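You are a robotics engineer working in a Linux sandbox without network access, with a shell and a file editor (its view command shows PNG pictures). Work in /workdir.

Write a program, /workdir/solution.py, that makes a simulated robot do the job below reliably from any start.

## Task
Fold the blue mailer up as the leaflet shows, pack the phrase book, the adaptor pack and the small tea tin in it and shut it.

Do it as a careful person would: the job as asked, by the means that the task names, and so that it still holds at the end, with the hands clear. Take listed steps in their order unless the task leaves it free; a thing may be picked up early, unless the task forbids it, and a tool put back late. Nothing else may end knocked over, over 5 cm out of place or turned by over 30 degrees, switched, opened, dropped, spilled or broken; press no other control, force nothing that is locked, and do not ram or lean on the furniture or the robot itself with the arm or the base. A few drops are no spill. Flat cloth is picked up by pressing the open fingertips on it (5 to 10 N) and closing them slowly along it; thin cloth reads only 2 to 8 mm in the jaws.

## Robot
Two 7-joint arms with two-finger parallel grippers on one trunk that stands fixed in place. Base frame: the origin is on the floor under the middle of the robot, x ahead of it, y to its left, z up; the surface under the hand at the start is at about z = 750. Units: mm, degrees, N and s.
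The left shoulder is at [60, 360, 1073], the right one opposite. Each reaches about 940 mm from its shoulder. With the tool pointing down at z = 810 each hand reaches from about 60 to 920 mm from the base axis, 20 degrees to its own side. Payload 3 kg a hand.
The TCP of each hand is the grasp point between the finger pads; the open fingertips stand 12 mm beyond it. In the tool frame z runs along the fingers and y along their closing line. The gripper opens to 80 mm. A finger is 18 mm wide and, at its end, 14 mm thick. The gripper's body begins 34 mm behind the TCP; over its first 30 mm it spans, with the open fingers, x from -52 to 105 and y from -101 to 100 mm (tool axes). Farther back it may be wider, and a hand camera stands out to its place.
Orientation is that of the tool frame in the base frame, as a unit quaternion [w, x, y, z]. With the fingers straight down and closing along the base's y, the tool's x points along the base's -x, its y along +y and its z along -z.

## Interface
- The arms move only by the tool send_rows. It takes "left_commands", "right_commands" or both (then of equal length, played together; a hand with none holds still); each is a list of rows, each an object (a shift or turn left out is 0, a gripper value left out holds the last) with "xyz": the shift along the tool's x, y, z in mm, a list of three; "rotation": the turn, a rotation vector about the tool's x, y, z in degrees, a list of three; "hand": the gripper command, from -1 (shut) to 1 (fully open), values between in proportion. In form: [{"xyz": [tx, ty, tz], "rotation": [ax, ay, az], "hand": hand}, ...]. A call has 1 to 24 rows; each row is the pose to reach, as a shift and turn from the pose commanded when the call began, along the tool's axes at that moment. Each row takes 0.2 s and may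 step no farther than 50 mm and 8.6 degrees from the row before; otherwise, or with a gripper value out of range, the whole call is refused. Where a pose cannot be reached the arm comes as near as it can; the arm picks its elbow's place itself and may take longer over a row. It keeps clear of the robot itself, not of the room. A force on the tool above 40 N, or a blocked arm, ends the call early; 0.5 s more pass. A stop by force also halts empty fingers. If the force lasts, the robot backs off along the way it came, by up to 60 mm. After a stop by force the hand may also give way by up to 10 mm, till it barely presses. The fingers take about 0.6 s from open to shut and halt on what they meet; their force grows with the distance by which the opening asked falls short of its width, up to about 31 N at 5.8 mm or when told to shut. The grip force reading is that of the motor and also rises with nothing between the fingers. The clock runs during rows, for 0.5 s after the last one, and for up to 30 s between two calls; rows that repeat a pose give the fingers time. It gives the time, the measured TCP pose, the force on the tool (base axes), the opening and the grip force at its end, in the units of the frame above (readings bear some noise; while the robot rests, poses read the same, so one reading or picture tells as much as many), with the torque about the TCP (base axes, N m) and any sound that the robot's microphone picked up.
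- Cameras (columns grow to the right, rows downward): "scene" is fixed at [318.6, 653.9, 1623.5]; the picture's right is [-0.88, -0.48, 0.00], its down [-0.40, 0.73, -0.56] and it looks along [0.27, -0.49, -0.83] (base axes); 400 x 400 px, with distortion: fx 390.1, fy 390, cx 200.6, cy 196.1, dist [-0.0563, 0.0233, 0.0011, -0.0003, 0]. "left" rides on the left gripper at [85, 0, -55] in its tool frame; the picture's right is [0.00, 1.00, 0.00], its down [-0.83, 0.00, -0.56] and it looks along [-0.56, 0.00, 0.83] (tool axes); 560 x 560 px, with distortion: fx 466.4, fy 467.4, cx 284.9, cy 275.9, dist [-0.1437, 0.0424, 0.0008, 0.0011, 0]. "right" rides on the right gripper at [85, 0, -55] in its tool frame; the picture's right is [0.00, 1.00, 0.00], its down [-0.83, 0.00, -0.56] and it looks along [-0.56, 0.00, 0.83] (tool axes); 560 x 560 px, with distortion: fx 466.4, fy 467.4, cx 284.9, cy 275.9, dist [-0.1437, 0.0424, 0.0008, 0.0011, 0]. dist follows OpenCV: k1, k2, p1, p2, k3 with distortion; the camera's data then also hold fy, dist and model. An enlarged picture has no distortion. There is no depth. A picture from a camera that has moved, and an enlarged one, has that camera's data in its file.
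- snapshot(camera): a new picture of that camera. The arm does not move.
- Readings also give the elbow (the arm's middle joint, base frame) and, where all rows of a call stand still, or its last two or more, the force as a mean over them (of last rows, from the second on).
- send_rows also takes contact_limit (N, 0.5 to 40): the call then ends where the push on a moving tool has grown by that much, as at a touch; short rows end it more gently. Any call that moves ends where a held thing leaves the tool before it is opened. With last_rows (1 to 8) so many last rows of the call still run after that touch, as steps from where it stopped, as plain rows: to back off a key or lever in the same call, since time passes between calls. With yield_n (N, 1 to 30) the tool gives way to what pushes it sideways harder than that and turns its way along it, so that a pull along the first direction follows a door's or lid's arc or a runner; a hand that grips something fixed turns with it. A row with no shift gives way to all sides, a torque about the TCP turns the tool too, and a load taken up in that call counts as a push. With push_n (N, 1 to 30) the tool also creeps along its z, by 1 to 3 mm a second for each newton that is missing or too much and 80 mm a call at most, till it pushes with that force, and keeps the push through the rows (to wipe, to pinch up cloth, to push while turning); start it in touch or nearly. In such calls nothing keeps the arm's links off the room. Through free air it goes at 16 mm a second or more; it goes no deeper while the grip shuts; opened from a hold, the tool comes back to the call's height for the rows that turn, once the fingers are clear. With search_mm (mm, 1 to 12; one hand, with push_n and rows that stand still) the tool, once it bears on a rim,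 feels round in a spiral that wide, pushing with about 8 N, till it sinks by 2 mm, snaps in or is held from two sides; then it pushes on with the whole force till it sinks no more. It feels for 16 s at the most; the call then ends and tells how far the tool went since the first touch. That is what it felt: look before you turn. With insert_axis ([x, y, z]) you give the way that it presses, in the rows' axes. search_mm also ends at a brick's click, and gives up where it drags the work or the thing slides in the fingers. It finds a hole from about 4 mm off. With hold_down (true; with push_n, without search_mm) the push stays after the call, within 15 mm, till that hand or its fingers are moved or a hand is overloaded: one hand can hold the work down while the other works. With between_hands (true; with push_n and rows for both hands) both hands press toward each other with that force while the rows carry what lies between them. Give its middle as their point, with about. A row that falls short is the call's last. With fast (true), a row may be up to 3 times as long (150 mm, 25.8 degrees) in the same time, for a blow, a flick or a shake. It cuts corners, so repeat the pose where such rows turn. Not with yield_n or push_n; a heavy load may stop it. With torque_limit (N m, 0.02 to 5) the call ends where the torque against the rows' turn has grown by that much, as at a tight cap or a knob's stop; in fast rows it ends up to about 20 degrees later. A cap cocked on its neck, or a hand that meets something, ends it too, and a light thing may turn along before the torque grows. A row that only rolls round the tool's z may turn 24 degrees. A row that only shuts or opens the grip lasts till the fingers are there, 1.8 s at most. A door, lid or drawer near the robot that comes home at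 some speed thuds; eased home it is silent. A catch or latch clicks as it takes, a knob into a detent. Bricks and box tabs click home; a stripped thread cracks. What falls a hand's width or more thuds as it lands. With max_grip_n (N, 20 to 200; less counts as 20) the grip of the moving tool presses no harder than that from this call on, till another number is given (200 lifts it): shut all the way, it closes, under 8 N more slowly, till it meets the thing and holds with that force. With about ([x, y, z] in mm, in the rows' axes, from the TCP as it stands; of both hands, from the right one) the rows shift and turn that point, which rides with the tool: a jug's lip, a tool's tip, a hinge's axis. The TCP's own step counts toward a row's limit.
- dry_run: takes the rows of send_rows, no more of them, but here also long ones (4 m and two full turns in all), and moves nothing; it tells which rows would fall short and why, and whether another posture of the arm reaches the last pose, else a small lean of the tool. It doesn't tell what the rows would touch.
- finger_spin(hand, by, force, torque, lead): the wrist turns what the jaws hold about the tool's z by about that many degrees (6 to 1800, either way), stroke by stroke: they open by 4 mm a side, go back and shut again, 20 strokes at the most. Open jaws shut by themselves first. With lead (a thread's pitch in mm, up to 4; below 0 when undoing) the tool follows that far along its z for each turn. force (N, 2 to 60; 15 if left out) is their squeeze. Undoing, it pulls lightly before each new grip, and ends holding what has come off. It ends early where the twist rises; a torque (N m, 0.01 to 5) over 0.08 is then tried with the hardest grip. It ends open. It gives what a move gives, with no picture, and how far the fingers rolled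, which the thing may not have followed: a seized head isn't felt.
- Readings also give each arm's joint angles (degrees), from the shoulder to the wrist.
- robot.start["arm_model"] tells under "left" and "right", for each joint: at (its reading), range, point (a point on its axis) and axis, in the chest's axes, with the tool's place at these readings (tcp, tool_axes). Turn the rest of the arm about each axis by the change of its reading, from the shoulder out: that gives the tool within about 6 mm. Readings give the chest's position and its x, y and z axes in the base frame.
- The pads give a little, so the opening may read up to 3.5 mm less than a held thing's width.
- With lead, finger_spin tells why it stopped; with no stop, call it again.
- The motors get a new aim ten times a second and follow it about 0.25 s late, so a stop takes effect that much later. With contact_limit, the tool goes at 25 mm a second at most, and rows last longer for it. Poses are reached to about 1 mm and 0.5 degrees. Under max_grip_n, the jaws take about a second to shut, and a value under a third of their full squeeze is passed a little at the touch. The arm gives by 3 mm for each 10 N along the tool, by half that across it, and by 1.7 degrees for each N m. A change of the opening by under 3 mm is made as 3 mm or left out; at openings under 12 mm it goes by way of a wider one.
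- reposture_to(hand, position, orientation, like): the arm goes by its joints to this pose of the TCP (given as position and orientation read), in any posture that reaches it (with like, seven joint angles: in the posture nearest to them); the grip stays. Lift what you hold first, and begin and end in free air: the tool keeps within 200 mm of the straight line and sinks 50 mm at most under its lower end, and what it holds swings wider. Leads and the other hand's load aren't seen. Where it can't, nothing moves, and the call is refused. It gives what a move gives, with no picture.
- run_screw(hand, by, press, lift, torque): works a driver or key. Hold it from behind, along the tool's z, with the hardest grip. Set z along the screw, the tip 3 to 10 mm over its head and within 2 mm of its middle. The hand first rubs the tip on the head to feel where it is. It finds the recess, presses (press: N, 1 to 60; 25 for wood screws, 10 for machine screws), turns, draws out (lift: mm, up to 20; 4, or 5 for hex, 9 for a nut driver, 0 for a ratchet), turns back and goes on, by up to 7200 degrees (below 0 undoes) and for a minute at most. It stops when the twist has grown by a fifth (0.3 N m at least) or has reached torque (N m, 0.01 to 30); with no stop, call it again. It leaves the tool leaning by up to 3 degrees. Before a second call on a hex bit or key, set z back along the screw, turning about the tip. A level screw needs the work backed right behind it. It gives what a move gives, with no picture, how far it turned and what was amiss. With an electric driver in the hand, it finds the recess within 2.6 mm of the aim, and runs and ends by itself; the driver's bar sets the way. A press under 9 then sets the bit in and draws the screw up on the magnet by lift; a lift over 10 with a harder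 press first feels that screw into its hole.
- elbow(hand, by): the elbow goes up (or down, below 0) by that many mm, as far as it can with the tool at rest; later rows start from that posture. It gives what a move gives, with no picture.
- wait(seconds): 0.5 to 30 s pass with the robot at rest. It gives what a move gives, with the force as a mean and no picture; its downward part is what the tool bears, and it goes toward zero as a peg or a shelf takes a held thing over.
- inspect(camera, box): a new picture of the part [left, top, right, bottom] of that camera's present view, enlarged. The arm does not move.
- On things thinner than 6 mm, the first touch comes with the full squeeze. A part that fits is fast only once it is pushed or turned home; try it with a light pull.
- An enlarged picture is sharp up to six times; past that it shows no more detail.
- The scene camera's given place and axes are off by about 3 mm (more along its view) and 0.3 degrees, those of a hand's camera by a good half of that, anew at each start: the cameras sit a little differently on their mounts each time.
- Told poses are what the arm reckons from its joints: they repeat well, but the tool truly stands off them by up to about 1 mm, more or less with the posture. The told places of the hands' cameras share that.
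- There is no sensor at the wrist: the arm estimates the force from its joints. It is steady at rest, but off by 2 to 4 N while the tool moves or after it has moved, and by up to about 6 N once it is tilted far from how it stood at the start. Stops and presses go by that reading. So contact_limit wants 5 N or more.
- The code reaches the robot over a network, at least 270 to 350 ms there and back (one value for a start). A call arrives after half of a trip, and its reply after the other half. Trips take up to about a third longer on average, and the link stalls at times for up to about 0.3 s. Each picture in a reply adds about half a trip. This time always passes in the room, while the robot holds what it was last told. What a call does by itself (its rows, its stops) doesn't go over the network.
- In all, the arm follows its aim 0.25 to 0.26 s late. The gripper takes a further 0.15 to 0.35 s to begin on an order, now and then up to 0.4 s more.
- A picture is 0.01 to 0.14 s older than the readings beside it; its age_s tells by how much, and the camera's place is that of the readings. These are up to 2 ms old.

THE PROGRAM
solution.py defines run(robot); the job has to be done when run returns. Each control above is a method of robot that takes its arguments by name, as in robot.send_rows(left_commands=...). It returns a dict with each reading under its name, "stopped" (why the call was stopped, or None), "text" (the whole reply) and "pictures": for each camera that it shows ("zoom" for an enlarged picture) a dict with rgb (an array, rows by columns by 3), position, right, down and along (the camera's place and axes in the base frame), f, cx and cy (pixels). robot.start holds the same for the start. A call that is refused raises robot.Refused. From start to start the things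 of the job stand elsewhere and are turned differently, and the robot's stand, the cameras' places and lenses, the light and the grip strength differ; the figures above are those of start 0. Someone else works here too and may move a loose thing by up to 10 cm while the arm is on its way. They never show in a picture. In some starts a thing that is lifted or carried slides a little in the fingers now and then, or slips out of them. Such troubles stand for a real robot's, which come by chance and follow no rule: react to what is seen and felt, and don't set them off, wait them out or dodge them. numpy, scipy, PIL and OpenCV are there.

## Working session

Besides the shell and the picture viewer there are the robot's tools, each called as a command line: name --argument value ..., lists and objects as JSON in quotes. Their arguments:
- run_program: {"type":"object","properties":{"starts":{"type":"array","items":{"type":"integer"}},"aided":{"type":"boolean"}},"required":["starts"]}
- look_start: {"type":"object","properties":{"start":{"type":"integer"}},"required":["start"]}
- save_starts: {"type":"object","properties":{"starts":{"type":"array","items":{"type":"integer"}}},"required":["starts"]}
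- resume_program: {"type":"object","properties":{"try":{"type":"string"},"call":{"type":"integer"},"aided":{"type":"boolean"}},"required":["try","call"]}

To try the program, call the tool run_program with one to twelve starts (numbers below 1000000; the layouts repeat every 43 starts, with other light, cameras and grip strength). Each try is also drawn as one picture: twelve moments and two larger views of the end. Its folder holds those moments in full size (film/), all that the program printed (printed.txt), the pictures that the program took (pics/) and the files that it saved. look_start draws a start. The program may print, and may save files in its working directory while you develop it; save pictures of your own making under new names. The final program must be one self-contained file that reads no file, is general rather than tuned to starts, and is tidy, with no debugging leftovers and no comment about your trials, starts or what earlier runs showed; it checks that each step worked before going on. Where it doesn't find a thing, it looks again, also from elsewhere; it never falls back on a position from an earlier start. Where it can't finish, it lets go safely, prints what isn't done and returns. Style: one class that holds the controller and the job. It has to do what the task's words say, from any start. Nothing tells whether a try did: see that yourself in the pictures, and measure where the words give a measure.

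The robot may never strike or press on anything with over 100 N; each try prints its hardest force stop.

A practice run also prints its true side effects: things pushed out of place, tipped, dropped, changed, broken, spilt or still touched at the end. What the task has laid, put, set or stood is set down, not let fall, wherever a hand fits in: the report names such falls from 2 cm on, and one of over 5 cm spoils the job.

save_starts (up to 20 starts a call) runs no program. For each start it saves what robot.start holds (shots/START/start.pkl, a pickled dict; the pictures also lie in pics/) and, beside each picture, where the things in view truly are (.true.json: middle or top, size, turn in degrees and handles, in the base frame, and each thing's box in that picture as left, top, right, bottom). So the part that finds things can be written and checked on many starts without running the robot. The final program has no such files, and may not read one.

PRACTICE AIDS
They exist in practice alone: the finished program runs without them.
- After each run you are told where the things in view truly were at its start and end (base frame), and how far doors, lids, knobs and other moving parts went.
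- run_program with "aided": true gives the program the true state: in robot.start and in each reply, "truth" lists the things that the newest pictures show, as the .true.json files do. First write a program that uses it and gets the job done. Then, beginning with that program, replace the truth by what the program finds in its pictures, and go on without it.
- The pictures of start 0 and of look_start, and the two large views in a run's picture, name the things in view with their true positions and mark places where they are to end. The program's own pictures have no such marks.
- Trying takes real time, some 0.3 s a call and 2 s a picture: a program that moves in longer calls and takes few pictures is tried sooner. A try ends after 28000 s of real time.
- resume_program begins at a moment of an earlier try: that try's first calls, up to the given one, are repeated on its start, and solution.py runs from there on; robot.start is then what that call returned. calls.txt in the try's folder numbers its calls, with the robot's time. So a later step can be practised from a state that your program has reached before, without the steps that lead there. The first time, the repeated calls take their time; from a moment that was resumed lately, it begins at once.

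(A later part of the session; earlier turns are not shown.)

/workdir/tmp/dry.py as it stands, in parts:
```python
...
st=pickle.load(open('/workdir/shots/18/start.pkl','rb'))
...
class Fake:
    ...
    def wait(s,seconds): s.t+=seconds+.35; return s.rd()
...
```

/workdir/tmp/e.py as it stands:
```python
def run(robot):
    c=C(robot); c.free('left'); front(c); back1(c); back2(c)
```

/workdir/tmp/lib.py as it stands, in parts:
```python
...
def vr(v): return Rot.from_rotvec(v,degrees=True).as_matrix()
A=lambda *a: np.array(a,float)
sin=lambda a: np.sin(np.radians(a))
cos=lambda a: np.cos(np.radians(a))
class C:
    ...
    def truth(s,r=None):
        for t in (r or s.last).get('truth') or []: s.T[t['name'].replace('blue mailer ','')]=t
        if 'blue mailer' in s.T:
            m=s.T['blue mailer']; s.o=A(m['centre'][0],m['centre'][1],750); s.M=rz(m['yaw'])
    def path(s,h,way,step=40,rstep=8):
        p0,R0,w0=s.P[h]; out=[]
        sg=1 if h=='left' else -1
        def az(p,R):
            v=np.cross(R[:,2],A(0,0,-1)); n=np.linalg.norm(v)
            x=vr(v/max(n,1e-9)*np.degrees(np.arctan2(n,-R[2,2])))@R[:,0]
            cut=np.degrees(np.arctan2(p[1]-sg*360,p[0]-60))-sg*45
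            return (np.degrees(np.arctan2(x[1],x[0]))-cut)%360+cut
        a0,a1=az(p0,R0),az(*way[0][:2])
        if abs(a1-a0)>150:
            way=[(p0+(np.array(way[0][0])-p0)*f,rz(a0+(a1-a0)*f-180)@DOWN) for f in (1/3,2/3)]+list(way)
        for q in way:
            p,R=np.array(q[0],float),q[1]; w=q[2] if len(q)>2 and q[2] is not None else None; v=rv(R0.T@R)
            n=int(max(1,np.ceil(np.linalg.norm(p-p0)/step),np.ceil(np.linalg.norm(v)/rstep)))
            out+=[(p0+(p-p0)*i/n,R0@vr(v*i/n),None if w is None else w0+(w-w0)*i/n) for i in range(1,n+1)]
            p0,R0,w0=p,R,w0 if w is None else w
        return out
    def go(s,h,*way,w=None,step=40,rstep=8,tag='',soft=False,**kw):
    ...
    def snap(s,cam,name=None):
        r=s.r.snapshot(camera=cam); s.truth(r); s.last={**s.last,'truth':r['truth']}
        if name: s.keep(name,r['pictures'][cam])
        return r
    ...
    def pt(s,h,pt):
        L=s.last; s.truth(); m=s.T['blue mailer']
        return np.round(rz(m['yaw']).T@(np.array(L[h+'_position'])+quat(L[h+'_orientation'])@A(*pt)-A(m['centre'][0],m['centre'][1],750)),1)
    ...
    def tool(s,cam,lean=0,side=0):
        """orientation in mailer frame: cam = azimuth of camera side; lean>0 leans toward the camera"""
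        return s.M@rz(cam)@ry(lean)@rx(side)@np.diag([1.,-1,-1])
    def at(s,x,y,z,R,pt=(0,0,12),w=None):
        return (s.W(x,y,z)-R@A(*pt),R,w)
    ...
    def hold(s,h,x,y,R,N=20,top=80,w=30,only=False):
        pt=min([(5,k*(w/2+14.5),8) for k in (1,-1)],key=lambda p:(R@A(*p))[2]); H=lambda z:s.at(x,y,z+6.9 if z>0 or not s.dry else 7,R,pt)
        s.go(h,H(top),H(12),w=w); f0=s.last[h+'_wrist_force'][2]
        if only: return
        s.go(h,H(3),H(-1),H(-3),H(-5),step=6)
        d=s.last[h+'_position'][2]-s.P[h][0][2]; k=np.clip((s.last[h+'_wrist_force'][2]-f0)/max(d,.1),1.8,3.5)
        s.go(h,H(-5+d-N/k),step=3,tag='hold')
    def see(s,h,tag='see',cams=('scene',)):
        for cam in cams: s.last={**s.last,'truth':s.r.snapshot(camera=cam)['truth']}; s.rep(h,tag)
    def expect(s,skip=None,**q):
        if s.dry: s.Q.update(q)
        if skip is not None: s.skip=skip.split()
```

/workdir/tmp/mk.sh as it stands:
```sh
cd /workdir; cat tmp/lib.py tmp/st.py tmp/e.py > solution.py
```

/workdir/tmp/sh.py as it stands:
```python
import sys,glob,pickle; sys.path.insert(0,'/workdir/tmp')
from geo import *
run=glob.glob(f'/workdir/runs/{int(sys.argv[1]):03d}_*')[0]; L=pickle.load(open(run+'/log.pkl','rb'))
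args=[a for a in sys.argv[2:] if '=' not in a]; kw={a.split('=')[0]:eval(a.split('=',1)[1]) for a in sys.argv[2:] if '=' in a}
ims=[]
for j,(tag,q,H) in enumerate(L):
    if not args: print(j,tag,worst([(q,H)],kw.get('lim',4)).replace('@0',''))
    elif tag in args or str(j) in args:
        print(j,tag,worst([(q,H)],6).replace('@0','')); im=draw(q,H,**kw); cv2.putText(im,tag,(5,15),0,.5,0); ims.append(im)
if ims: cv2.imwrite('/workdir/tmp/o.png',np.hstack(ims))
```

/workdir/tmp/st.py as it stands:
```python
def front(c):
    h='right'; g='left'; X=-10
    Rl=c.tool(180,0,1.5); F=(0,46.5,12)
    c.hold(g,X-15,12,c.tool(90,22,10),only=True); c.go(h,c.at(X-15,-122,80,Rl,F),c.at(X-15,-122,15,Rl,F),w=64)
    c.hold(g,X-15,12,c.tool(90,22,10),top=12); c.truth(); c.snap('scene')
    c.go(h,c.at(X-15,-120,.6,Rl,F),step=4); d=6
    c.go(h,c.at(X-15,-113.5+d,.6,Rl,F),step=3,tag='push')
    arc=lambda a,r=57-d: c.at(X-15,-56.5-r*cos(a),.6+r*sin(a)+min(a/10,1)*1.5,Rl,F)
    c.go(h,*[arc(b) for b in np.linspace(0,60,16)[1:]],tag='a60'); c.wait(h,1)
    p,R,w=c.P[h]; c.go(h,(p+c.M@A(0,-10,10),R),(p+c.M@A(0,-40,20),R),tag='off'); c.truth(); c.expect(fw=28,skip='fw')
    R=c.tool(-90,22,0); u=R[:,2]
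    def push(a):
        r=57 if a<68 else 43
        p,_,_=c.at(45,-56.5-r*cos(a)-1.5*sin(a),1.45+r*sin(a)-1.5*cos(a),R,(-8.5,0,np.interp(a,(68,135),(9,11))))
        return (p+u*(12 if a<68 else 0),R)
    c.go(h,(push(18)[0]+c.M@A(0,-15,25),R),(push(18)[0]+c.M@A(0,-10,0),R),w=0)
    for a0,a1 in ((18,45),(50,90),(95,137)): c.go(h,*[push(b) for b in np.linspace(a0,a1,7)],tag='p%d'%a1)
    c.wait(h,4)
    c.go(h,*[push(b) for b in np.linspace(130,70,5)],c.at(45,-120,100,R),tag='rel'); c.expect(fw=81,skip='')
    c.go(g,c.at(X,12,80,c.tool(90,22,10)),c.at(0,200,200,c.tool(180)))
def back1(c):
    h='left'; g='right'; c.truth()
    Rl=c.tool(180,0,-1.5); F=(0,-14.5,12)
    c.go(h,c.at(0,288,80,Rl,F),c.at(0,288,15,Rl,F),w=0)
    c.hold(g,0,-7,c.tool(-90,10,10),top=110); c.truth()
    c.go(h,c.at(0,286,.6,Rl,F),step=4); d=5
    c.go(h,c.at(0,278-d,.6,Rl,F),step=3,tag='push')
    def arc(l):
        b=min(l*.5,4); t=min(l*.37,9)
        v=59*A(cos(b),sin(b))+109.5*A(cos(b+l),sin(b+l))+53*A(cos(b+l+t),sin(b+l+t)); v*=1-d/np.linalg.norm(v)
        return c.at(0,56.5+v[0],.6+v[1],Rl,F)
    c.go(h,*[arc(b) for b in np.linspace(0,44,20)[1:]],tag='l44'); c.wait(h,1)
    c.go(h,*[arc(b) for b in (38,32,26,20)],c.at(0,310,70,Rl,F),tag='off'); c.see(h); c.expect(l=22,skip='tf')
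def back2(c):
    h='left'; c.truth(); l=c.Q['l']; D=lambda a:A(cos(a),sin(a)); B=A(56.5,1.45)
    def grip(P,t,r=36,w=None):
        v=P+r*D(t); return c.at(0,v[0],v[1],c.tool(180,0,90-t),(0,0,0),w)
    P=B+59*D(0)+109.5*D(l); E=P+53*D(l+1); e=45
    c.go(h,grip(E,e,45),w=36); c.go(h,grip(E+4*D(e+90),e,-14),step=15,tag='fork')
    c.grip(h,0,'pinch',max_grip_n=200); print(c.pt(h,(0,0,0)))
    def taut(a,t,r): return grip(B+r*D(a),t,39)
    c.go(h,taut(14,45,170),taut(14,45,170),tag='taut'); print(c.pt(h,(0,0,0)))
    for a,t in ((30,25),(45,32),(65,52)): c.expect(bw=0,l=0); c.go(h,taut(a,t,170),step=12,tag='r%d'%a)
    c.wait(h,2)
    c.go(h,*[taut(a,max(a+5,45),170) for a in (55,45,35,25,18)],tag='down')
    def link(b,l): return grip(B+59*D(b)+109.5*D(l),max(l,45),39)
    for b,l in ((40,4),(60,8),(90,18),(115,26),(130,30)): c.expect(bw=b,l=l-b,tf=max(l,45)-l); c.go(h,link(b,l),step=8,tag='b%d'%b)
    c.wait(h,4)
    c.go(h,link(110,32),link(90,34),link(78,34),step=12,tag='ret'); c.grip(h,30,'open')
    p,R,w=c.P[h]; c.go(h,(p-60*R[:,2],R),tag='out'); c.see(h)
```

```bash
cd /workdir; cat runs/043_start18/calls.txt | cut -c1-400; ls runs/043_start18 runs/043_start18/film; python3 tmp/sh.py 043 
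```

```text
1 1.7 s send_rows
2 2.0 s snapshot
3 6.0 s send_rows
4 7.7 s send_rows
5 11.7 s send_rows
6 12.8 s send_rows
7 14.0 s send_rows
8 15.6 s send_rows
9 18.9 s send_rows
10 20.1 s send_rows
11 22.0 s send_rows
12 23.0 s send_rows
13 23.4 s snapshot
14 25.2 s send_rows
15 27.1 s send_rows
16 31.0 s send_rows
17 32.8 s wait
18 34.2 s send_rows
19 38.0 s send_rows
runs/043_start18:
calls.txt
film
film.png
log.pkl
pics
printed.txt
solution.py

runs/043_start18/film:
00_12s.png
01_12s.png
02_19s.png
03_19s.png
04_23s.png
05_23s.png
06_31s.png
07_31s.png
08_38s.png
09_38s.png
10_38s.png
11_38s.png
0 hold 0tip+/floor:-1 0tip+/table:1
1 push 0tip+/floor:-1 0tip+/table:1 1tip+/fw:-1 1tip+/table:1 1tip-/table:3
2 a60 0tip+/floor:-1 0tip+/table:1 1tip+/fw:-1
3 wait 0tip+/floor:-1 0tip+/table:1 1tip+/fw:-1
4 off 0tip+/floor:-1 0tip+/table:1
5 stop 0tip+/floor:0 0tip+/table:2 1tip+/table:0 1tip-/table:0
```

View /workdir/runs/043_start18/film.png

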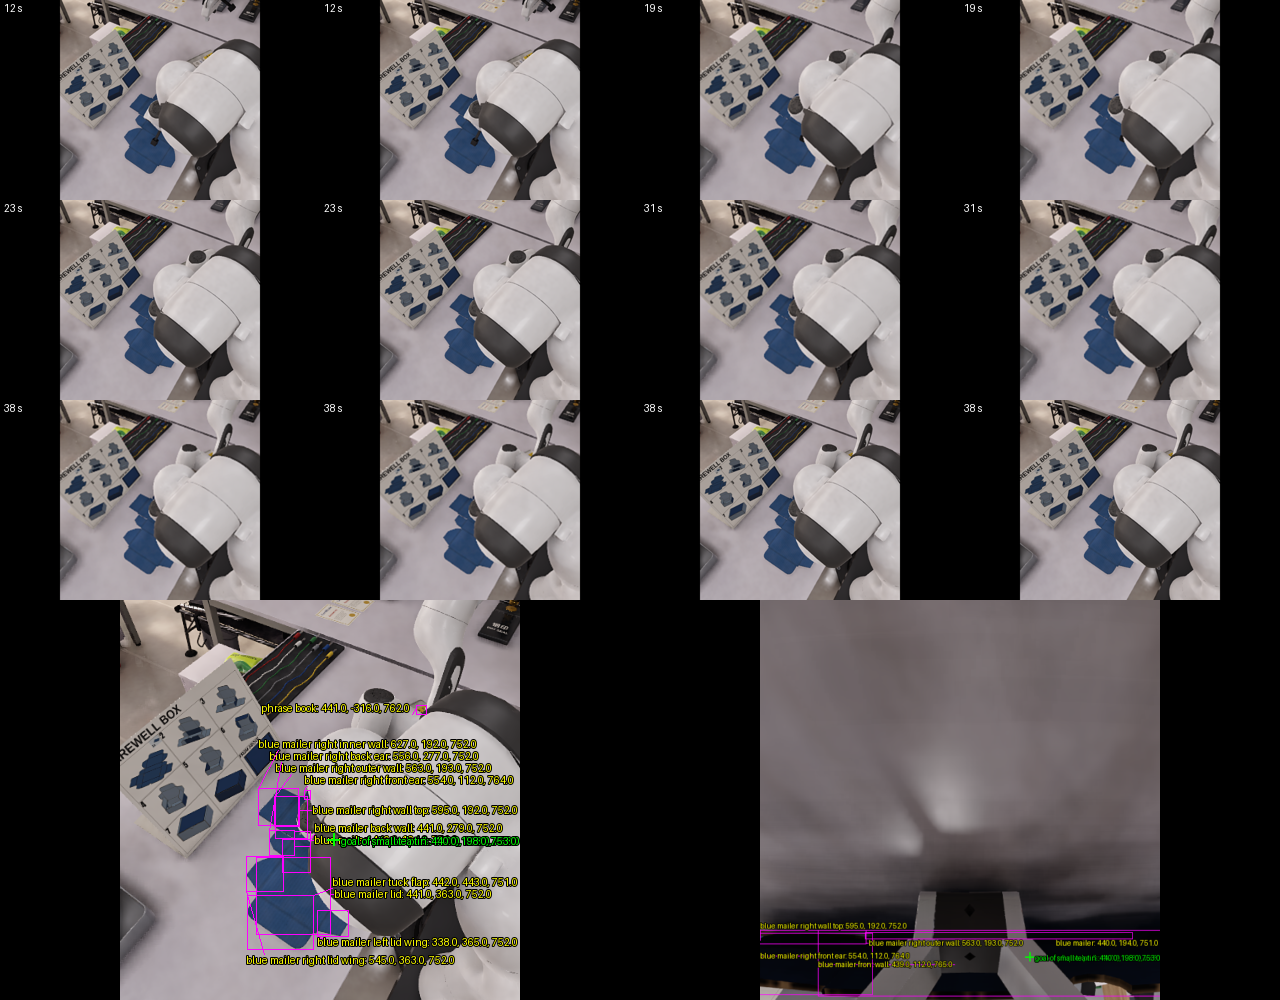

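```bash
cd /workdir
python3 - <<'EOF'
import re
s=open('tmp/lib.py').read()
s=s.replace("""            out+=[(p0+(p-p0)*i/n,R0@vr(v*i/n),None if w is None else w0+(w-w0)*i/n) for i in range(1,n+1)]
""","""            low=lambda f:min((p0+(p-p0)*f+R0@vr(v*f)@A(x,k*((w0 if w is None else w0+(w-w0)*f)/2+14.5),12))[2] for x in (-7,7) for k in (-1,1))-750
            fs=[0]
            while fs[-1]<1-1e-9:
                f=fs[-1]; g=min(1,f+1/n); z=low(f)
                while low(g)<12 and z-low(g)>max(3,.6*(z-3)) and g-f>1e-3: g=f+(g-f)*.7
                fs.append(g)
            out+=[(p0+(p-p0)*f,R0@vr(v*f),None if w is None else w0+(w-w0)*f) for f in fs[1:]]
""")
open('tmp/lib.py','w').write(s)
s=open('tmp/st.py').read()
s=s.replace("return (p+u*(12 if a<68 else 0),R)","return (p+u*(min(12,(p+R@A(9,0,12))[2]-753) if a<68 else 0),R)")
s=s.replace("(push(18)[0]+c.M@A(0,-15,25),R),(push(18)[0]+c.M@A(0,-10,0),R)","(push(22)[0]+c.M@A(0,-15,25),R),(push(22)[0]+c.M@A(0,-10,0),R)").replace("((18,45),","((22,45),")
open('tmp/st.py','w').write(s)
EOF
sh tmp/mk.sh; python3 tmp/dry.py tips=1 lim=2.5 2>&1 | cut -c1-200
```

```text
hold: l.tip+/floor:-0@3 l.tip+/table:2@3
push: l.tip+/floor:-0@0 l.tip+/table:2@0 r.tip+/fw:-2@2 r.tip+/table:1@4
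a60: l.tip+/floor:-0@0 l.tip+/table:2@0 r.tip+/fw:2@0
off: l.tip+/floor:-0@0 l.tip+/table:2@0
p45: l.tip+/floor:-0@0 l.tip+/table:2@0
p90: l.tip+/floor:-0@0 l.tip+/table:2@0
p137: l.tip+/floor:-0@0 l.tip+/table:2@0
rel: l.tip+/floor:-0@0 l.tip+/table:2@0
hold: r.tip+/floor:0@3 r.tip+/table:2@3
push: l.tip+/table:1@4 l.tip-/table:1@4 l.tip-/tf:-2@3 r.tip+/floor:0@0 r.tip+/table:2@0
l44: r.tip+/floor:0@0 r.tip+/table:2@0
off: r.tip+/floor:0@0 r.tip+/table:2@0
fork: r.tip+/floor:0@0 r.tip+/table:2@0
pinch: r.tip+/floor:0@0 r.tip+/table:2@0
taut: r.tip+/floor:0@0 r.tip+/table:2@0
r30: r.tip+/floor:0@0 r.tip+/table:2@0
r45: r.tip+/floor:0@0 r.tip+/table:2@0
r65: r.tip+/floor:0@0 r.tip+/table:2@0
down: r.tip+/floor:0@0 r.tip+/table:2@0
b40: r.tip+/floor:0@0 r.tip+/table:2@0
b60: r.tip+/floor:0@0 r.tip+/table:2@0
b90: r.tip+/floor:0@0 r.tip+/table:2@0
b115: r.tip+/floor:0@0 r.tip+/table:2@0
b130: r.tip+/floor:0@0 r.tip+/table:2@0
ret: r.tip+/floor:0@0 r.tip+/table:2@0
open: r.tip+/floor:0@0 r.tip+/table:2@0
out: r.tip+/floor:0@0 r.tip+/table:2@0
time 96
```

resume_program --try "026_start18" --call 6 --aided true

```text
start 18: the program ran to its end; ended at 115 s after 48 calls; force stops 0; side effects: gift box is still touched; picture: runs/044_start18/film.png
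truly, at the start (base frame, mm): blue mailer middle [481.0, 73.0, 751.0], turned 8.0 degrees; phrase book middle [441.0, -316.0, 762.0], turned 159.0 degrees; blue mailer inside top [480.0, 77.0, 753.0], turned 8.0 degrees; adaptor pack middle [480.0, -229.0, 763.0], turned 152.0 degrees; small tea tin middle [514.0, -154.0, 762.0], turned 156.0 degrees; gift tray middle [473.0, -245.0, 754.0], turned 156.0 degrees; blue mailer right back ear middle [583.0, 173.0, 751.0], turned to 0.0 degrees (shut 90.0, open 0.0); blue mailer back wall middle [469.0, 158.0, 751.0], turned to -0.0 degrees (shut 90.0, open 0.0); blue mailer right outer wall middle [602.0, 90.0, 751.0], turned to -0.0 degrees (shut 90.0, open 0.0); blue mailer right lid wing middle [559.0, 256.0, 751.0], turned to 0.0 degrees (shut 90.0, open 0.0); blue mailer right wall top middle [634.0, 95.0, 751.0], turned to 0.0 degrees (shut 90.0, open 0.0); blue mailer lid middle [457.0, 241.0, 751.0], turned to -0.0 degrees (shut 90.0, open 0.0); blue mailer right inner wall middle [666.0, 100.0, 751.0], turned to 0.0 degrees (shut 90.0, open 0.0); blue mailer right front ear middle [607.0, 6.0, 751.0], turned to -0.0 degrees (shut 90.0, open 0.0); blue mailer front wall middle [493.0, -12.0, 751.0], turned to 0.0 degrees (shut 90.0, open 0.0); leaflet middle [818.0, 230.0, 883.0], turned -90.0 degrees
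truly, at the end (base frame, mm): blue mailer middle [441.0, 194.0, 751.0], turned -1.0 degrees; blue mailer inside top [441.0, 198.0, 753.0], turned -1.0 degrees; blue mailer front wall middle [440.0, 132.0, 780.0], turned to 78.3 degrees (shut 90.0, open 0.0); blue mailer tuck flap middle [443.0, 384.0, 873.0], turned to -21.2 degrees (shut 90.0, open 0.0); blue mailer back wall middle [442.0, 280.0, 757.0], turned to 11.5 degrees (shut 90.0, open 0.0); blue mailer right outer wall middle [564.0, 193.0, 752.0], turned to 0.1 degrees (shut 90.0, open 0.0); blue mailer right front ear middle [555.0, 130.0, 778.0], turned to -1.2 degrees (shut 90.0, open 0.0); blue mailer right back ear middle [557.0, 277.0, 757.0], turned to 0.1 degrees (shut 90.0, open 0.0); blue mailer right wall top middle [596.0, 193.0, 752.0], turned to -0.0 degrees (shut 90.0, open 0.0); blue mailer left outer wall middle [319.0, 196.0, 752.0], turned to 0.1 degrees (shut 90.0, open 0.0); blue mailer left front ear middle [326.0, 133.0, 778.0], turned to -1.2 degrees (shut 90.0, open 0.0); blue mailer lid middle [443.0, 336.0, 810.0], turned to 47.9 degrees (shut 90.0, open 0.0); blue mailer right inner wall middle [628.0, 192.0, 752.0], turned to -0.0 degrees (shut 90.0, open 0.0); blue mailer left back ear middle [327.0, 279.0, 757.0], turned to 0.2 degrees (shut 90.0, open 0.0); blue mailer left wall top middle [286.0, 196.0, 752.0], turned to -0.0 degrees (shut 90.0, open 0.0); blue mailer left lid wing middle [339.0, 337.0, 811.0], turned to 0.0 degrees (shut 90.0, open 0.0)
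truly, parts that move: blue mailer right back ear turns from 90 (shut) to 0 (open) degrees: 0 at the start, 0 to 0.1 on the way, 0.1 at the end; blue mailer back wall turns from 90 (shut) to 0 (open) degrees: -0 at the start, -0 to 48.9 on the way, 11.5 at the end; blue mailer right outer wall turns from 90 (shut) to 0 (open) degrees: -0 at the start, -0 to 0.2 on the way, 0.1 at the end; blue mailer right lid wing turns from 90 (shut) to 0 (open) degrees: 0 at the start, 0 to 0 on the way, 0 at the end; blue mailer right wall top turns from 90 (shut) to 0 (open) degrees: 0 at the start, 0 to 0 on the way, -0 at the end; blue mailer lid turns from 90 (shut) to 0 (open) degrees: -0 at the start, -0 to 91.1 on the way, 47.9 at the end; blue mailer right inner wall turns from 90 (shut) to 0 (open) degrees: 0 at the start, 0 to 0 on the way, -0 at the end; blue mailer right front ear turns from 90 (shut) to 0 (open) degrees: -0 at the start, -2.6 to -0 on the way, -1.2 at the end
r -0,0,0 F 2,-2,-2 w0.0 g18 oF -3,4,20 | 0,0,1 -1 0 fw=45
p90 r e -1,-1,0 r -0,0,0 F 1,-6,0 w0.0 g19 oF -4,4,20 | 0,0,1 -1 0 fw=90
p137 r e -0,-1,2 r -0,-0,0 F 1,-7,2 w0.0 g18 oF -3,4,20 | 0,0,1 -1 0 fw=135 lfe=-2 rfe=-2
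wait r e -0,-1,2 r -0,-0,0 F 1,-6,2 w0.0 g18 oF -3,4,20 | 0,0,1 -1 0 fw=136 lfe=-3 rfe=-3
rel r e -1,-1,0 r -0,-0,0 F 2,-1,-1 w0.0 g18 oF -3,5,19 | 0,0,1 -1 0 fw=78
hold r e -1,0,9 r 0,0,0 F -2,-6,19 w29.9 g0 oF -2,-3,1 | 0,1,1 0 0 fw=78
push l e 0,1,0 r -0,0,-0 F -1,1,2 w0.0 g25 oF -2,-5,18 | 0,0,1 0 0 fw=78
l44 l e 0,1,2 r 0,0,-0 F -3,3,4 w0.0 g25 oF -1,-5,18 | 0,0,1 -1 0 bw=3 fw=78 l=46 tf=7
wait l e 0,1,2 r 0,0,-0 F -3,3,4 w0.0 g25 oF -1,-5,19 | 0,0,1 -1 0 bw=3 fw=78 l=46 tf=7
off l e 1,0,0 r -0,0,-0 F -1,-2,3 w0.0 g25 oF -2,-6,19 | 0,0,1 -1 0 fw=78 l=20
see l e 1,0,0 r -0,0,-0 F -1,-2,3 w0.0 g25 oF -2,-6,19 | 0,0,1 -1 0 fw=78 l=20
fork l e 0,1,1 r -0,0,-0 F 0,-1,0 w36.0 g0 oF -1,-5,18 | 0,0,1 -1 0 fw=78 l=20
pinch l e 1,-2,0 r -1,0,-0 F -1,-4,0 w2.9 g32 oF -0,-3,18 | 0,0,1 -1 0 fw=78 l=12 tf=31
[  0.7 253.   50.9]
taut l e 1,-1,-0 r -0,0,-0 F -0,-3,-1 w2.9 g32 oF 0,-2,18 | -0,1,1 -1 0 fw=78 l=20 tf=23
[  0.7 246.9  69.8]
r30 l e 1,-1,-1 r 0,-0,-0 F -0,-6,-10 w2.9 g32 oF 0,0,18 | -0,1,2 -1 0 bw=14 fw=78 l=22 tf=-11
r45 l e 1,-0,-1 r 1,0,0 F -1,-2,-8 w2.9 g32 oF 1,1,18 | -0,1,3 -1 1 bw=28 fw=78 l=24 tf=-19
r65 l e 1,1,-0 r 0,0,0 F -1,-0,-7 w2.9 g32 oF 1,2,17 | -0,2,3 0 1 bw=48 fw=78 l=23 tf=-19
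wait l e 1,0,-0 r 0,0,0 F -1,-1,-7 w2.9 g32 oF 0,2,18 | -0,1,3 0 1 bw=49 fw=78 l=23 tf=-19
down l e 1,0,1 r -1,0,-1 F 0,-5,-1 w2.9 g32 oF 0,2,16 | -0,1,1 -1 0 bw=8 fw=78 l=16 tf=18
b40 l e 1,5,4 r -1,0,-1 F 0,7,5 w2.7 g32 oF 0,-0,16 | -0,1,1 -1 0 fw=78 l=26 tf=18
b60 l e 1,8,4 r -0,0,-0 F -3,11,7 w2.7 g32 oF -0,-3,18 | 0,0,1 -1 0 fw=78 l=39 tf=6
b90 l e 1,8,5 r -0,0,-0 F -2,11,12 w2.7 g32 oF 0,-4,17 | 0,0,1 -1 0 fw=78 l=61 tf=-16
b115 l e 1,6,7 r -1,-0,-0 F -4,7,21 w2.9 g32 oF 0,-3,17 | 0,0,1 -1 0 fw=78 l=80 tf=-37
b130 l e 2,4,9 r -2,-0,-0 F -3,4,24 w3.1 g32 oF 1,-3,17 | 0,0,1 -1 0 fw=78 l=91 tf=-50
wait l e 2,3,9 r -2,-0,-0 F -2,3,23 w3.2 g32 oF 0,-3,17 | 0,0,1 -1 0 fw=78 l=91 tf=-51
ret l e 1,0,1 r -1,0,-0 F 1,-4,-3 w2.7 g32 oF -0,-4,18 | 0,0,1 -1 0 bw=19 fw=78 l=46 tf=-21
open l e 1,1,1 r -0,0,-0 F -1,-2,-0 w29.9 g1 oF 0,-1,17 | 0,0,1 -1 0 bw=14 fw=78 l=48 tf=-21
out l e 0,0,0 r 0,0,-0 F -0,0,-2 w29.8 g0 oF -0,-3,18 | 0,0,1 -1 0 bw=12 fw=78 l=48 tf=-21
see l e 0,0,0 r 0,0,-0 F -0,0,-2 w29.8 g0 oF -0,-3,18 | 0,0,1 -1 0 bw=12 fw=78 l=48 tf=-21
```

```bash
cd /workdir
python3 - <<'EOF'
s=open('tmp/st.py').read()
s=s[:s.index('def back1')]+'''D=lambda a:A(cos(a),sin(a))
def back1(c):
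    h='left'; g='right'; c.truth()
    Rl=c.tool(180,0,-1.5); F=(0,-14.5,12)
    c.go(h,c.at(0,288,80,Rl,F),c.at(0,288,15,Rl,F),w=0)
    c.hold(g,0,-7,c.tool(-90,10,10),top=110); c.truth()
    c.go(h,c.at(0,286,.6,Rl,F),step=4); d=7
    c.go(h,c.at(0,278-d,.6,Rl,F),step=3,tag='push')
    arc=lambda a,r=53-d: c.at(0,225+r*cos(a),.6+r*sin(a)+min(a/10,1)*1.5,Rl,F)
    c.go(h,*[arc(b) for b in np.linspace(0,28,8)[1:]],tag='t28'); c.go(h,*[arc(b) for b in np.linspace(28,62,8)[1:]],tag='t62'); c.wait(h,1)
    p,R,w=c.P[h]; c.go(h,(p+c.M@A(0,10,10),R),(p+c.M@A(0,40,25),R),tag='off'); c.see(h); c.expect(tf=29,skip='tf')
def back2(c):
    h='left'; c.truth(); tf=c.Q['tf']; B=A(56.5,1.45); H=A(225,1.45); e=60; dep=19
    def grip(P,t,r=53-dep+12,w=None):
        v=P+r*D(t); return c.at(0,v[0],v[1],c.tool(180,0,90-t),(0,0,0),w)
    low=lambda Q,w: grip(Q+w/2*D(e+90),e,12,w)
    Q=lambda a: H+53*D(a)-dep*D(e)+1.45*D(e-90)
    Q0=A(Q(tf)[0]+20,11); c.go(h,low(Q0+40*D(e),44),w=44); c.go(h,low(Q0,44),step=15,tag='fork')
    c.go(h,*[low(A(Q(a)[0],max(Q(a)[1],11)),w) for a,w in zip(np.linspace(tf,e,6),(40,34,28,22,16,10))],grip(H,e,w=10),step=8,tag='sweep')
    c.grip(h,0,'pinch',max_grip_n=200); print(c.pt(h,(0,0,0)))
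    taut=lambda a,t,r=171: grip(B+r*D(a),t)
    c.go(h,taut(6,55),taut(14,45),step=12,tag='taut')
    for a,t in ((30,30),(55,40),(85,60)): c.expect(bw=a-8,l=13,tf=t-a-5); c.go(h,taut((a+a0)/2 if (a0:=locals().get('al',14)) else 0,t) if 0 else taut(a-12,t),taut(a,t),step=12,tag='r%d'%a)
    c.wait(h,2); c.expect(bw=20,l=0,tf=20)
    c.go(h,*[taut(a,t) for a,t in ((75,52),(65,45),(55,40),(45,35),(35,30),(27,30),(20,36))],tag='down')
    def link(b,l): return grip(B+59*D(b)+109.5*D(l),max(l,38))
    for b,l in ((45,6),(65,10),(90,20),(115,28),(136,33)): c.expect(bw=b,l=l-b,tf=max(l,38)-l); c.go(h,link(b,l),step=8,tag='b%d'%b)
    c.wait(h,4); c.expect(bw=80,l=-50)
    c.go(h,link(110,32),link(90,30),link(80,28),step=12,tag='ret'); c.grip(h,30,'open')
    p,R,w=c.P[h]; c.go(h,(p-60*R[:,2],R),tag='out'); c.see(h)
'''
s=s.replace("taut((a+a0)/2 if (a0:=locals().get('al',14)) else 0,t) if 0 else taut(a-12,t)","taut(a-12,t)")
open('tmp/st.py','w').write(s)
EOF
cat > tmp/e.py <<'EOF'
def run(robot):
    c=C(robot); c.only='fw bw l tf'.split(); back1(c); back2(c)
EOF
sh tmp/mk.sh; python3 tmp/dry.py 2>&1 | cut -c1-200; cat runs/044_start18/calls.txt | sed -n 18,32p | tr '\n' ';'
```

```text
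r30: l.body/table:7@1
b136: r.body/bw:1@0 r.body/l:1@0 r.body/llw:6@0
time 59
18 34.9 s send_rows;19 38.9 s send_rows;20 41.2 s send_rows;21 43.4 s send_rows;22 45.7 s send_rows;23 50.5 s wait;24 52.8 s send_rows;25 56.7 s send_rows;26 59.2 s send_rows;27 61.4 s send_rows;28 63.7 s send_rows;29 65.1 s send_rows;30 67.0 s send_rows;31 68.8 s send_rows;32 73.5 s send_rows;
```

```bash
cd /workdir; sed -i 's/c.hold(g,0,-7,c.tool(-90,10,10),top=110)/c.hold(g,0,-12,c.tool(-90,10,10),top=110)/' tmp/st.py; cat > tmp/e.py <<'EOF'
def run(robot):
    c=C(robot); c.only='fw bw l tf'.split(); c.expect(fw=78); c.snap('scene'); back1(c); back2(c)
EOF
sh tmp/mk.sh; python3 tmp/dry.py 2>&1 | cut -c1-200
```

```text
r30: l.body/table:7@1
b136: r.body/bw:6@0 r.body/l:6@0
time 59
```

resume_program --try "044_start18" --call 25 --aided true

```text
start 18: the program ran to its end; ended at 73 s after 9 calls; force stops 1, the hardest at 40 N; side effects: gift box is still touched; picture: runs/045_start18/film.png
truly, at the start (base frame, mm): blue mailer middle [481.0, 73.0, 751.0], turned 8.0 degrees; phrase book middle [441.0, -316.0, 762.0], turned 159.0 degrees; blue mailer inside top [480.0, 77.0, 753.0], turned 8.0 degrees; adaptor pack middle [480.0, -229.0, 763.0], turned 152.0 degrees; small tea tin middle [514.0, -154.0, 762.0], turned 156.0 degrees; gift tray middle [473.0, -245.0, 754.0], turned 156.0 degrees; blue mailer right back ear middle [583.0, 173.0, 751.0], turned to 0.0 degrees (shut 90.0, open 0.0); blue mailer back wall middle [469.0, 158.0, 751.0], turned to -0.0 degrees (shut 90.0, open 0.0); blue mailer right outer wall middle [602.0, 90.0, 751.0], turned to -0.0 degrees (shut 90.0, open 0.0); blue mailer right lid wing middle [559.0, 256.0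, 751.0], turned to 0.0 degrees (shut 90.0, open 0.0); blue mailer right wall top middle [634.0, 95.0, 751.0], turned to 0.0 degrees (shut 90.0, open 0.0); blue mailer lid middle [457.0, 241.0, 751.0], turned to -0.0 degrees (shut 90.0, open 0.0); blue mailer right inner wall middle [666.0, 100.0, 751.0], turned to 0.0 degrees (shut 90.0, open 0.0); blue mailer right front ear middle [607.0, 6.0, 751.0], turned to -0.0 degrees (shut 90.0, open 0.0); blue mailer front wall middle [493.0, -12.0, 751.0], turned to 0.0 degrees (shut 90.0, open 0.0); leaflet middle [818.0, 230.0, 883.0], turned -90.0 degrees
truly, at the end (base frame, mm): blue mailer middle [441.0, 188.0, 751.0], turned 0.0 degrees; blue mailer inside top [441.0, 192.0, 753.0], turned 0.0 degrees; blue mailer tuck flap middle [443.0, 438.0, 752.0], turned to 1.1 degrees (shut 90.0, open 0.0); blue mailer front wall middle [441.0, 126.0, 780.0], turned to 78.2 degrees (shut 90.0, open 0.0); blue mailer right outer wall middle [564.0, 187.0, 752.0], turned to 0.1 degrees (shut 90.0, open 0.0); blue mailer back wall middle [442.0, 274.0, 752.0], turned to 0.1 degrees (shut 90.0, open 0.0); blue mailer right front ear middle [556.0, 125.0, 778.0], turned to -1.2 degrees (shut 90.0, open 0.0); blue mailer lid middle [442.0, 358.0, 752.0], turned to -0.2 degrees (shut 90.0, open 0.0); blue mailer left outer wall middle [319.0, 189.0, 752.0], turned to 0.1 degrees (shut 90.0, open 0.0); blue mailer left front ear middle [326.0, 126.0, 778.0], turned to -1.2 degrees (shut 90.0, open 0.0); blue mailer right inner wall middle [628.0, 187.0, 752.0], turned to -0.0 degrees (shut 90.0, open 0.0); blue mailer left lid wing middle [339.0, 359.0, 752.0], turned to 0.0 degrees (shut 90.0, open 0.0); blue mailer left back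 ear middle [327.0, 273.0, 752.0], turned to 0.0 degrees (shut 90.0, open 0.0); blue mailer left wall top middle [286.0, 189.0, 752.0], turned to -0.0 degrees (shut 90.0, open 0.0); blue mailer left inner wall middle [255.0, 189.0, 752.0], turned to -0.0 degrees (shut 90.0, open 0.0); leaflet middle [818.0, 230.0, 883.0], turned -90.0 degrees
truly, parts that move: blue mailer right back ear turns from 90 (shut) to 0 (open) degrees: 0 at the start, 0 to 0 on the way, 0 at the end; blue mailer back wall turns from 90 (shut) to 0 (open) degrees: -0 at the start, -0 to 1.9 on the way, 0.1 at the end; blue mailer right outer wall turns from 90 (shut) to 0 (open) degrees: -0 at the start, -0 to 0.1 on the way, 0.1 at the end; blue mailer right lid wing turns from 90 (shut) to 0 (open) degrees: 0 at the start, 0 to 0 on the way, 0 at the end; blue mailer right wall top turns from 90 (shut) to 0 (open) degrees: 0 at the start, 0 to 0 on the way, 0 at the end; blue mailer lid turns from 90 (shut) to 0 (open) degrees: -0 at the start, -0.2 to 5.4 on the way, -0.2 at the end; blue mailer right inner wall turns from 90 (shut) to 0 (open) degrees: 0 at the start, 0 to 0 on the way, -0 at the end; blue mailer right front ear turns from 90 (shut) to 0 (open) degrees: -0 at the start, -2.6 to -0 on the way, -1.2 at the end
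hold r e 1,1,10 r 0,0,-0 F 0,-6,19 w29.8 g0 oF -3,1,2 | 0,1,1 0 0 fw=78
push l e -1,3,1 r 0,-0,0 F 0,8,2 w0.0 g25 oF 0,-6,19 | 0,0,1 0 0 fw=78
t28 l e -1,5,1 r 0,0,0 F -1,14,2 w0.0 g25 oF -0,-8,19 | 0,-2,1 0 0 bw=2 fw=78 l=5
STOP stopped in row 3 (right hand): the force on the tool passed its limit at 40 N (the readings are from
stop l e 0,0,0 r 0,0,0 F -1,0,1 w0.0 g26 oF 2,-2,4 | 0,-5,1 0 0 fw=78
```

```bash
cd /workdir
python3 - <<'EOF'
s=open('tmp/st.py').read()
a=s.index("    c.go(h,c.at(0,286,.6,Rl,F),step=4); d=7"); b=s.index("    p,R,w=c.P[h]; c.go(h,(p+c.M@A(0,10,10),R)")
s=s[:a]+'''    c.go(h,c.at(0,286,.6,Rl,F),step=4); d=5
    c.go(h,c.at(0,278-d,.6,Rl,F),step=3,tag='push')
    def arc(b,l,t):
        v=59*D(b)+109.5*D(b+l)+53*D(b+l+t); v*=1-d/np.linalg.norm(v)
        return c.at(0,56.5+v[0],.6+v[1],Rl,F)
    c.go(h,*[arc(min(l*.5,4),l,l*.45) for l in np.linspace(0,20,10)[1:]],tag='l20')
    c.go(h,*[arc(*np.interp(t,(9,60),(4,0)).repeat(1),np.interp(t,(9,60),(20,14)),t) for t in np.linspace(9,34,7)[1:]],tag='t34')
    c.go(h,*[arc(*np.interp(t,(9,60),(4,0)).repeat(1),np.interp(t,(9,60),(20,14)),t) for t in np.linspace(34,62,7)[1:]],tag='t62'); c.wait(h,1)
    c.go(h,arc(0,8,50),arc(0,3,40),arc(0,0,28),step=8)
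'''+s[b:]
s=s.replace("*np.interp(t,(9,60),(4,0)).repeat(1)","np.interp(t,(9,60),(4,0))").replace("c.tool(-90,10,10),top=110)","c.tool(-90,10,10),top=110,N=25)")
open('tmp/st.py','w').write(s)
EOF
sh tmp/mk.sh; python3 tmp/dry.py 2>&1 | cut -c1-200
```

```text
r30: l.body/table:7@1
b136: r.body/bw:6@0 r.body/l:6@0
time 64
```

resume_program --try "044_start18" --call 25 --aided true

```text
start 18: the program ran to its end; ended at 124 s after 34 calls; force stops 0; side effects: gift box is still touched; picture: runs/046_start18/film.png
truly, at the start (base frame, mm): blue mailer middle [481.0, 73.0, 751.0], turned 8.0 degrees; phrase book middle [441.0, -316.0, 762.0], turned 159.0 degrees; blue mailer inside top [480.0, 77.0, 753.0], turned 8.0 degrees; adaptor pack middle [480.0, -229.0, 763.0], turned 152.0 degrees; small tea tin middle [514.0, -154.0, 762.0], turned 156.0 degrees; gift tray middle [473.0, -245.0, 754.0], turned 156.0 degrees; blue mailer right back ear middle [583.0, 173.0, 751.0], turned to 0.0 degrees (shut 90.0, open 0.0); blue mailer back wall middle [469.0, 158.0, 751.0], turned to -0.0 degrees (shut 90.0, open 0.0); blue mailer right outer wall middle [602.0, 90.0, 751.0], turned to -0.0 degrees (shut 90.0, open 0.0); blue mailer right lid wing middle [559.0, 256.0, 751.0], turned to 0.0 degrees (shut 90.0, open 0.0); blue mailer right wall top middle [634.0, 95.0, 751.0], turned to 0.0 degrees (shut 90.0, open 0.0); blue mailer lid middle [457.0, 241.0, 751.0], turned to -0.0 degrees (shut 90.0, open 0.0); blue mailer right inner wall middle [666.0, 100.0, 751.0], turned to 0.0 degrees (shut 90.0, open 0.0); blue mailer right front ear middle [607.0, 6.0, 751.0], turned to -0.0 degrees (shut 90.0, open 0.0); blue mailer front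 wall middle [493.0, -12.0, 751.0], turned to 0.0 degrees (shut 90.0, open 0.0); leaflet middle [818.0, 230.0, 883.0], turned -90.0 degrees
truly, at the end (base frame, mm): blue mailer middle [442.0, 199.0, 751.0], turned 0.0 degrees; blue mailer inside top [442.0, 203.0, 753.0], turned 0.0 degrees; blue mailer front wall middle [441.0, 137.0, 780.0], turned to 78.2 degrees (shut 90.0, open 0.0); blue mailer tuck flap middle [443.0, 395.0, 874.0], turned to -19.8 degrees (shut 90.0, open 0.0); blue mailer back wall middle [442.0, 284.0, 760.0], turned to 17.2 degrees (shut 90.0, open 0.0); blue mailer right back ear middle [557.0, 282.0, 760.0], turned to 0.1 degrees (shut 90.0, open 0.0); blue mailer lid middle [442.0, 343.0, 814.0], turned to 38.0 degrees (shut 90.0, open 0.0); blue mailer left front ear middle [327.0, 137.0, 778.0], turned to -1.2 degrees (shut 90.0, open 0.0); blue mailer left outer wall middle [319.0, 200.0, 752.0], turned to 0.4 degrees (shut 90.0, open 0.0); blue mailer left back ear middle [327.0, 283.0, 760.0], turned to 0.0 degrees (shut 90.0, open 0.0); blue mailer right lid wing middle [546.0, 343.0, 815.0], turned to 0.0 degrees (shut 90.0, open 0.0); blue mailer left lid wing middle [339.0, 344.0, 815.0], turned to 0.0 degrees (shut 90.0, open 0.0); blue mailer left wall top middle [287.0, 200.0, 752.0], turned to -0.0 degrees (shut 90.0, open 0.0); blue mailer left inner wall middle [255.0, 200.0, 752.0], turned to -0.0 degrees (shut 90.0, open 0.0); leaflet middle [818.0, 230.0, 883.0], turned -90.0 degrees
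truly, parts that move: blue mailer right back ear turns from 90 (shut) to 0 (open) degrees: 0 at the start, 0 to 0.1 on the way, 0.1 at the end; blue mailer back wall turns from 90 (shut) to 0 (open) degrees: -0 at the start, -0 to 69.3 on the way, 17.2 at the end; blue mailer right outer wall turns from 90 (shut) to 0 (open) degrees: -0 at the start, -0 to 1.8 on the way, 0.4 at the end; blue mailer right lid wing turns from 90 (shut) to 0 (open) degrees: 0 at the start, 0 to 0 on the way, 0 at the end; blue mailer right wall top turns from 90 (shut) to 0 (open) degrees: 0 at the start, 0 to 0 on the way, -0 at the end; blue mailer lid turns from 90 (shut) to 0 (open) degrees: -0 at the start, -0 to 89.2 on the way, 38 at the end; blue mailer right inner wall turns from 90 (shut) to 0 (open) degrees: 0 at the start, 0 to 0 on the way, -0 at the end; blue mailer right front ear turns from 90 (shut) to 0 (open) degrees: -0 at the start, -1.2 to -0 on the way, -1.2 at the end
hold r e 1,1,13 r 0,0,-0 F -2,-9,25 w29.9 g0 oF -2,0,3 | 0,1,1 0 0 fw=78
push l e -0,2,1 r 0,-0,-0 F -1,3,2 w0.0 g25 oF -2,-9,25 | 0,0,1 0 0 fw=78
l20 l e -1,3,1 r 0,-0,0 F -1,8,3 w0.0 g25 oF -2,-9,25 | 0,0,1 0 0 bw=8 fw=78 l=14 tf=7
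t34 l e -0,5,2 r 1,-0,0 F -5,14,8 w0.0 g25 oF -2,-9,25 | 0,0,1 0 0 fw=78 l=27 tf=12
t62 l e -1,-0,1 r 0,-0,-0 F -2,-1,1 w0.0 g25 oF -2,-9,25 | 0,0,1 0 0 fw=78 l=9 tf=24
wait l e -1,-0,1 r 0,-0,-0 F -2,-1,1 w0.0 g25 oF -2,-9,25 | 0,0,1 0 0 fw=78 l=9 tf=24
off l e 1,-0,-0 r 0,0,-0 F -0,-2,3 w0.0 g25 oF -1,-6,25 | 0,0,1 0 0 fw=78 l=6 tf=19
see l e 1,-0,-0 r 0,0,-0 F -0,-2,3 w0.0 g25 oF -1,-6,25 | 0,0,1 0 0 fw=78 l=6 tf=19
fork l e 1,-0,0 r 0,-0,-0 F -1,1,-0 w44.4 g0 oF -1,-6,24 | 0,0,1 0 0 fw=78 l=6 tf=19
sweep l e 1,-2,-0 r -0,-0,-0 F 0,-6,0 w7.8 g6 oF 1,-4,22 | 0,0,1 0 0 fw=78 l=9 tf=35
pinch l e 1,-4,-0 r -1,0,-0 F -0,-8,1 w2.9 g32 oF 0,-2,23 | 0,3,1 0 0 fw=78 l=6 tf=51
[  1.  240.9  41.1]
taut l e 0,-8,-3 r -1,0,-1 F 2,-16,-8 w2.9 g32 oF 2,11,20 | 0,6,2 0 0 bw=11 fw=78 l=9 tf=23
r30 l e 0,-6,-4 r 0,0,-0 F 1,-11,-10 w2.7 g32 oF 1,10,26 | 0,6,6 0 5 bw=16 fw=78 l=11
r55 l e 0,-2,-3 r 0,0,-0 F -1,-5,-9 w2.9 g32 oF 0,8,28 | 0,6,8 0 6 bw=38 fw=78 l=13 tf=-16
r85 l e -0,-0,0 r 0,-0,-0 F -1,1,-10 w2.9 g32 oF -1,6,31 | 0,6,9 0 8 bw=69 fw=78 l=12 tf=-26
wait l e -0,-0,-0 r 0,-0,-0 F -4,0,-10 w2.9 g32 oF -0,5,31 | 0,6,9 0 8 bw=69 fw=78 l=11 tf=-26
down l e 2,-7,-1 r -1,-0,-1 F 0,-20,-9 w2.9 g32 oF 3,15,19 | 0,9,2 -1 0 bw=21 fw=78 l=3 tf=10
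b45 l e 1,1,3 r -1,-0,-0 F -1,-0,-1 w2.7 g32 oF 1,6,19 | 0,7,2 0 0 bw=19 fw=78 l=6 tf=12
b65 l e 0,5,4 r -0,-0,0 F -2,8,4 w2.7 g32 oF 1,-2,23 | 1,4,1 0 0 bw=21 fw=78 l=15 tf=2
b90 l e 0,4,4 r -0,-0,0 F -4,7,5 w2.7 g32 oF 1,-2,23 | 1,3,1 0 0 bw=15 fw=78 l=43 tf=-20
b115 l e 0,2,3 r -0,-0,0 F -3,2,3 w2.7 g32 oF 1,-3,23 | 1,3,1 0 0 bw=8 fw=78 l=70 tf=-40
b136 l e 0,1,3 r -0,-0,0 F -5,1,3 w2.7 g32 oF 1,-3,23 | 1,3,1 0 0 fw=78 l=89 tf=-52
wait l e 0,1,2 r -0,-0,0 F -3,1,2 w2.7 g32 oF 1,-3,24 | 1,3,1 0 0 fw=78 l=89 tf=-52
ret l e 0,-1,1 r -0,0,-0 F 0,-4,-3 w2.7 g32 oF 0,-3,24 | 1,3,1 0 0 bw=27 fw=78 l=29 tf=-19
open l e 0,-2,1 r -0,0,-0 F -0,-0,1 w29.8 g0 oF 0,-3,24 | 1,3,1 0 0 bw=18 fw=78 l=38 tf=-20
out l e 0,-1,0 r 0,0,-0 F -2,-0,-2 w29.8 g0 oF 0,-3,24 | 1,3,1 0 0 bw=17 fw=78 l=38 tf=-20
see l e 0,-1,0 r 0,0,-0 F -2,-0,-2 w29.8 g0 oF 0,-3,24 | 1,3,1 0 0 bw=17 fw=78 l=38 tf=-20
```

```bash
cd /workdir
python3 - <<'EOF'
s=open('tmp/st.py').read()
s=s[:s.index('def back2')]+'''def back2(c):
    h='left'; c.truth(); tf=c.Q['tf']; l=c.Q.get('l',0); B=A(56.5,1.45); H=B+A(59,0)+109.5*D(l); e=58; dep=24; tf+=l
    rr=[53-dep+12]
    def grip(P,t,r=None,w=None):
        v=P+(r or rr[0])*D(t); return c.at(0,v[0],v[1],c.tool(180,0,90-t),(0,0,0),w)
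    low=lambda Q,w: grip(Q+w/2*D(e+90),e,12,w)
    Q=lambda a: H+53*D(a)-dep*D(e)+1.45*D(e-90)
    Q0=A(Q(tf)[0]+20,11); c.go(h,low(Q0+40*D(e),44),w=44); c.go(h,low(Q0,44),step=15,tag='fork')
    c.go(h,*[low(A(Q(a)[0],max(Q(a)[1],11)),w) for a,w in zip(np.linspace(tf,e,6),(40,34,28,22,16,10))],grip(H,e,w=10),step=8,tag='sweep')
    c.grip(h,0,'pinch',max_grip_n=200)
    if not c.dry: rr[0]=(c.pt(h,(0,0,0))[1:]-B-59*D(c.Q['bw'])-109.5*D(c.Q['bw']+c.Q['l']))@D(e); print('r',rr)
    def tmin(P):
        return next(t for t in range(90) if P[1]+(rr[0]+34)*sin(t)-101*cos(t)>9)
    taut=lambda a,t,r=170: grip(B+r*D(a),max(t,tmin(B+r*D(a))))
    c.go(h,taut(10,50),taut(20,45),taut(30,45),step=12,tag='r30'); c.expect(bw=70,l=13,tf=5)
    c.go(h,*[taut(a,a+8) for a in (40,50,60,70,82)],step=15,tag='r82')
    c.wait(h,2); c.expect(bw=20,l=0,tf=0)
    def link(b,l,t=0): P=B+59*D(b)+109.5*D(l); return grip(P,max(t,tmin(P)))
    c.go(h,*[taut(a,a+5) for a in (74,66,58,50,42)],taut(34,32),taut(28,24),taut(25,0,168),link(33,17),link(42,13),tag='flip')
    if not c.dry and c.Q['l']>0: return
    for b,l in ((65,12),(90,20),(115,28),(138,33)): c.expect(bw=b,l=l-b,tf=30-l); c.go(h,link(b,l,30),step=8,tag='b%d'%b)
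    c.wait(h,4); c.expect(bw=80,l=-50)
    c.go(h,link(110,32,30),link(92,32,30),step=12,tag='ret'); c.grip(h,30,'open')
    p,R,w=c.P[h]; c.go(h,(p-60*R[:,2],R),tag='out'); c.see(h)
'''
open('tmp/st.py','w').write(s)
EOF
cat > tmp/e.py <<'EOF'
def run(robot):
    c=C(robot); c.only='fw bw l tf'.split(); c.expect(fw=78,l=6,tf=19,skip='tf'); c.see('left'); back2(c)
EOF
sh tmp/mk.sh; python3 tmp/dry.py 2>&1 | cut -c1-200; sed -n 26,46p runs/046_start18/calls.txt | tr '\n' ';'
```

```text
ret: l.mid+/l:-1@0 l.up+/l:7@0
time 36
26 57.0 s snapshot;27 59.7 s send_rows;28 61.8 s send_rows;29 64.1 s send_rows;30 65.7 s send_rows;31 67.5 s send_rows;32 69.4 s send_rows;33 72.0 s send_rows;34 74.2 s send_rows;35 76.2 s send_rows;36 78.0 s wait;37 80.9 s send_rows;38 82.9 s send_rows;39 83.2 s snapshot;40 85.0 s send_rows;41 87.1 s send_rows;42 89.9 s send_rows;43 91.2 s send_rows;44 92.8 s send_rows;45 94.7 s send_rows;46 96.9 s send_rows;
```

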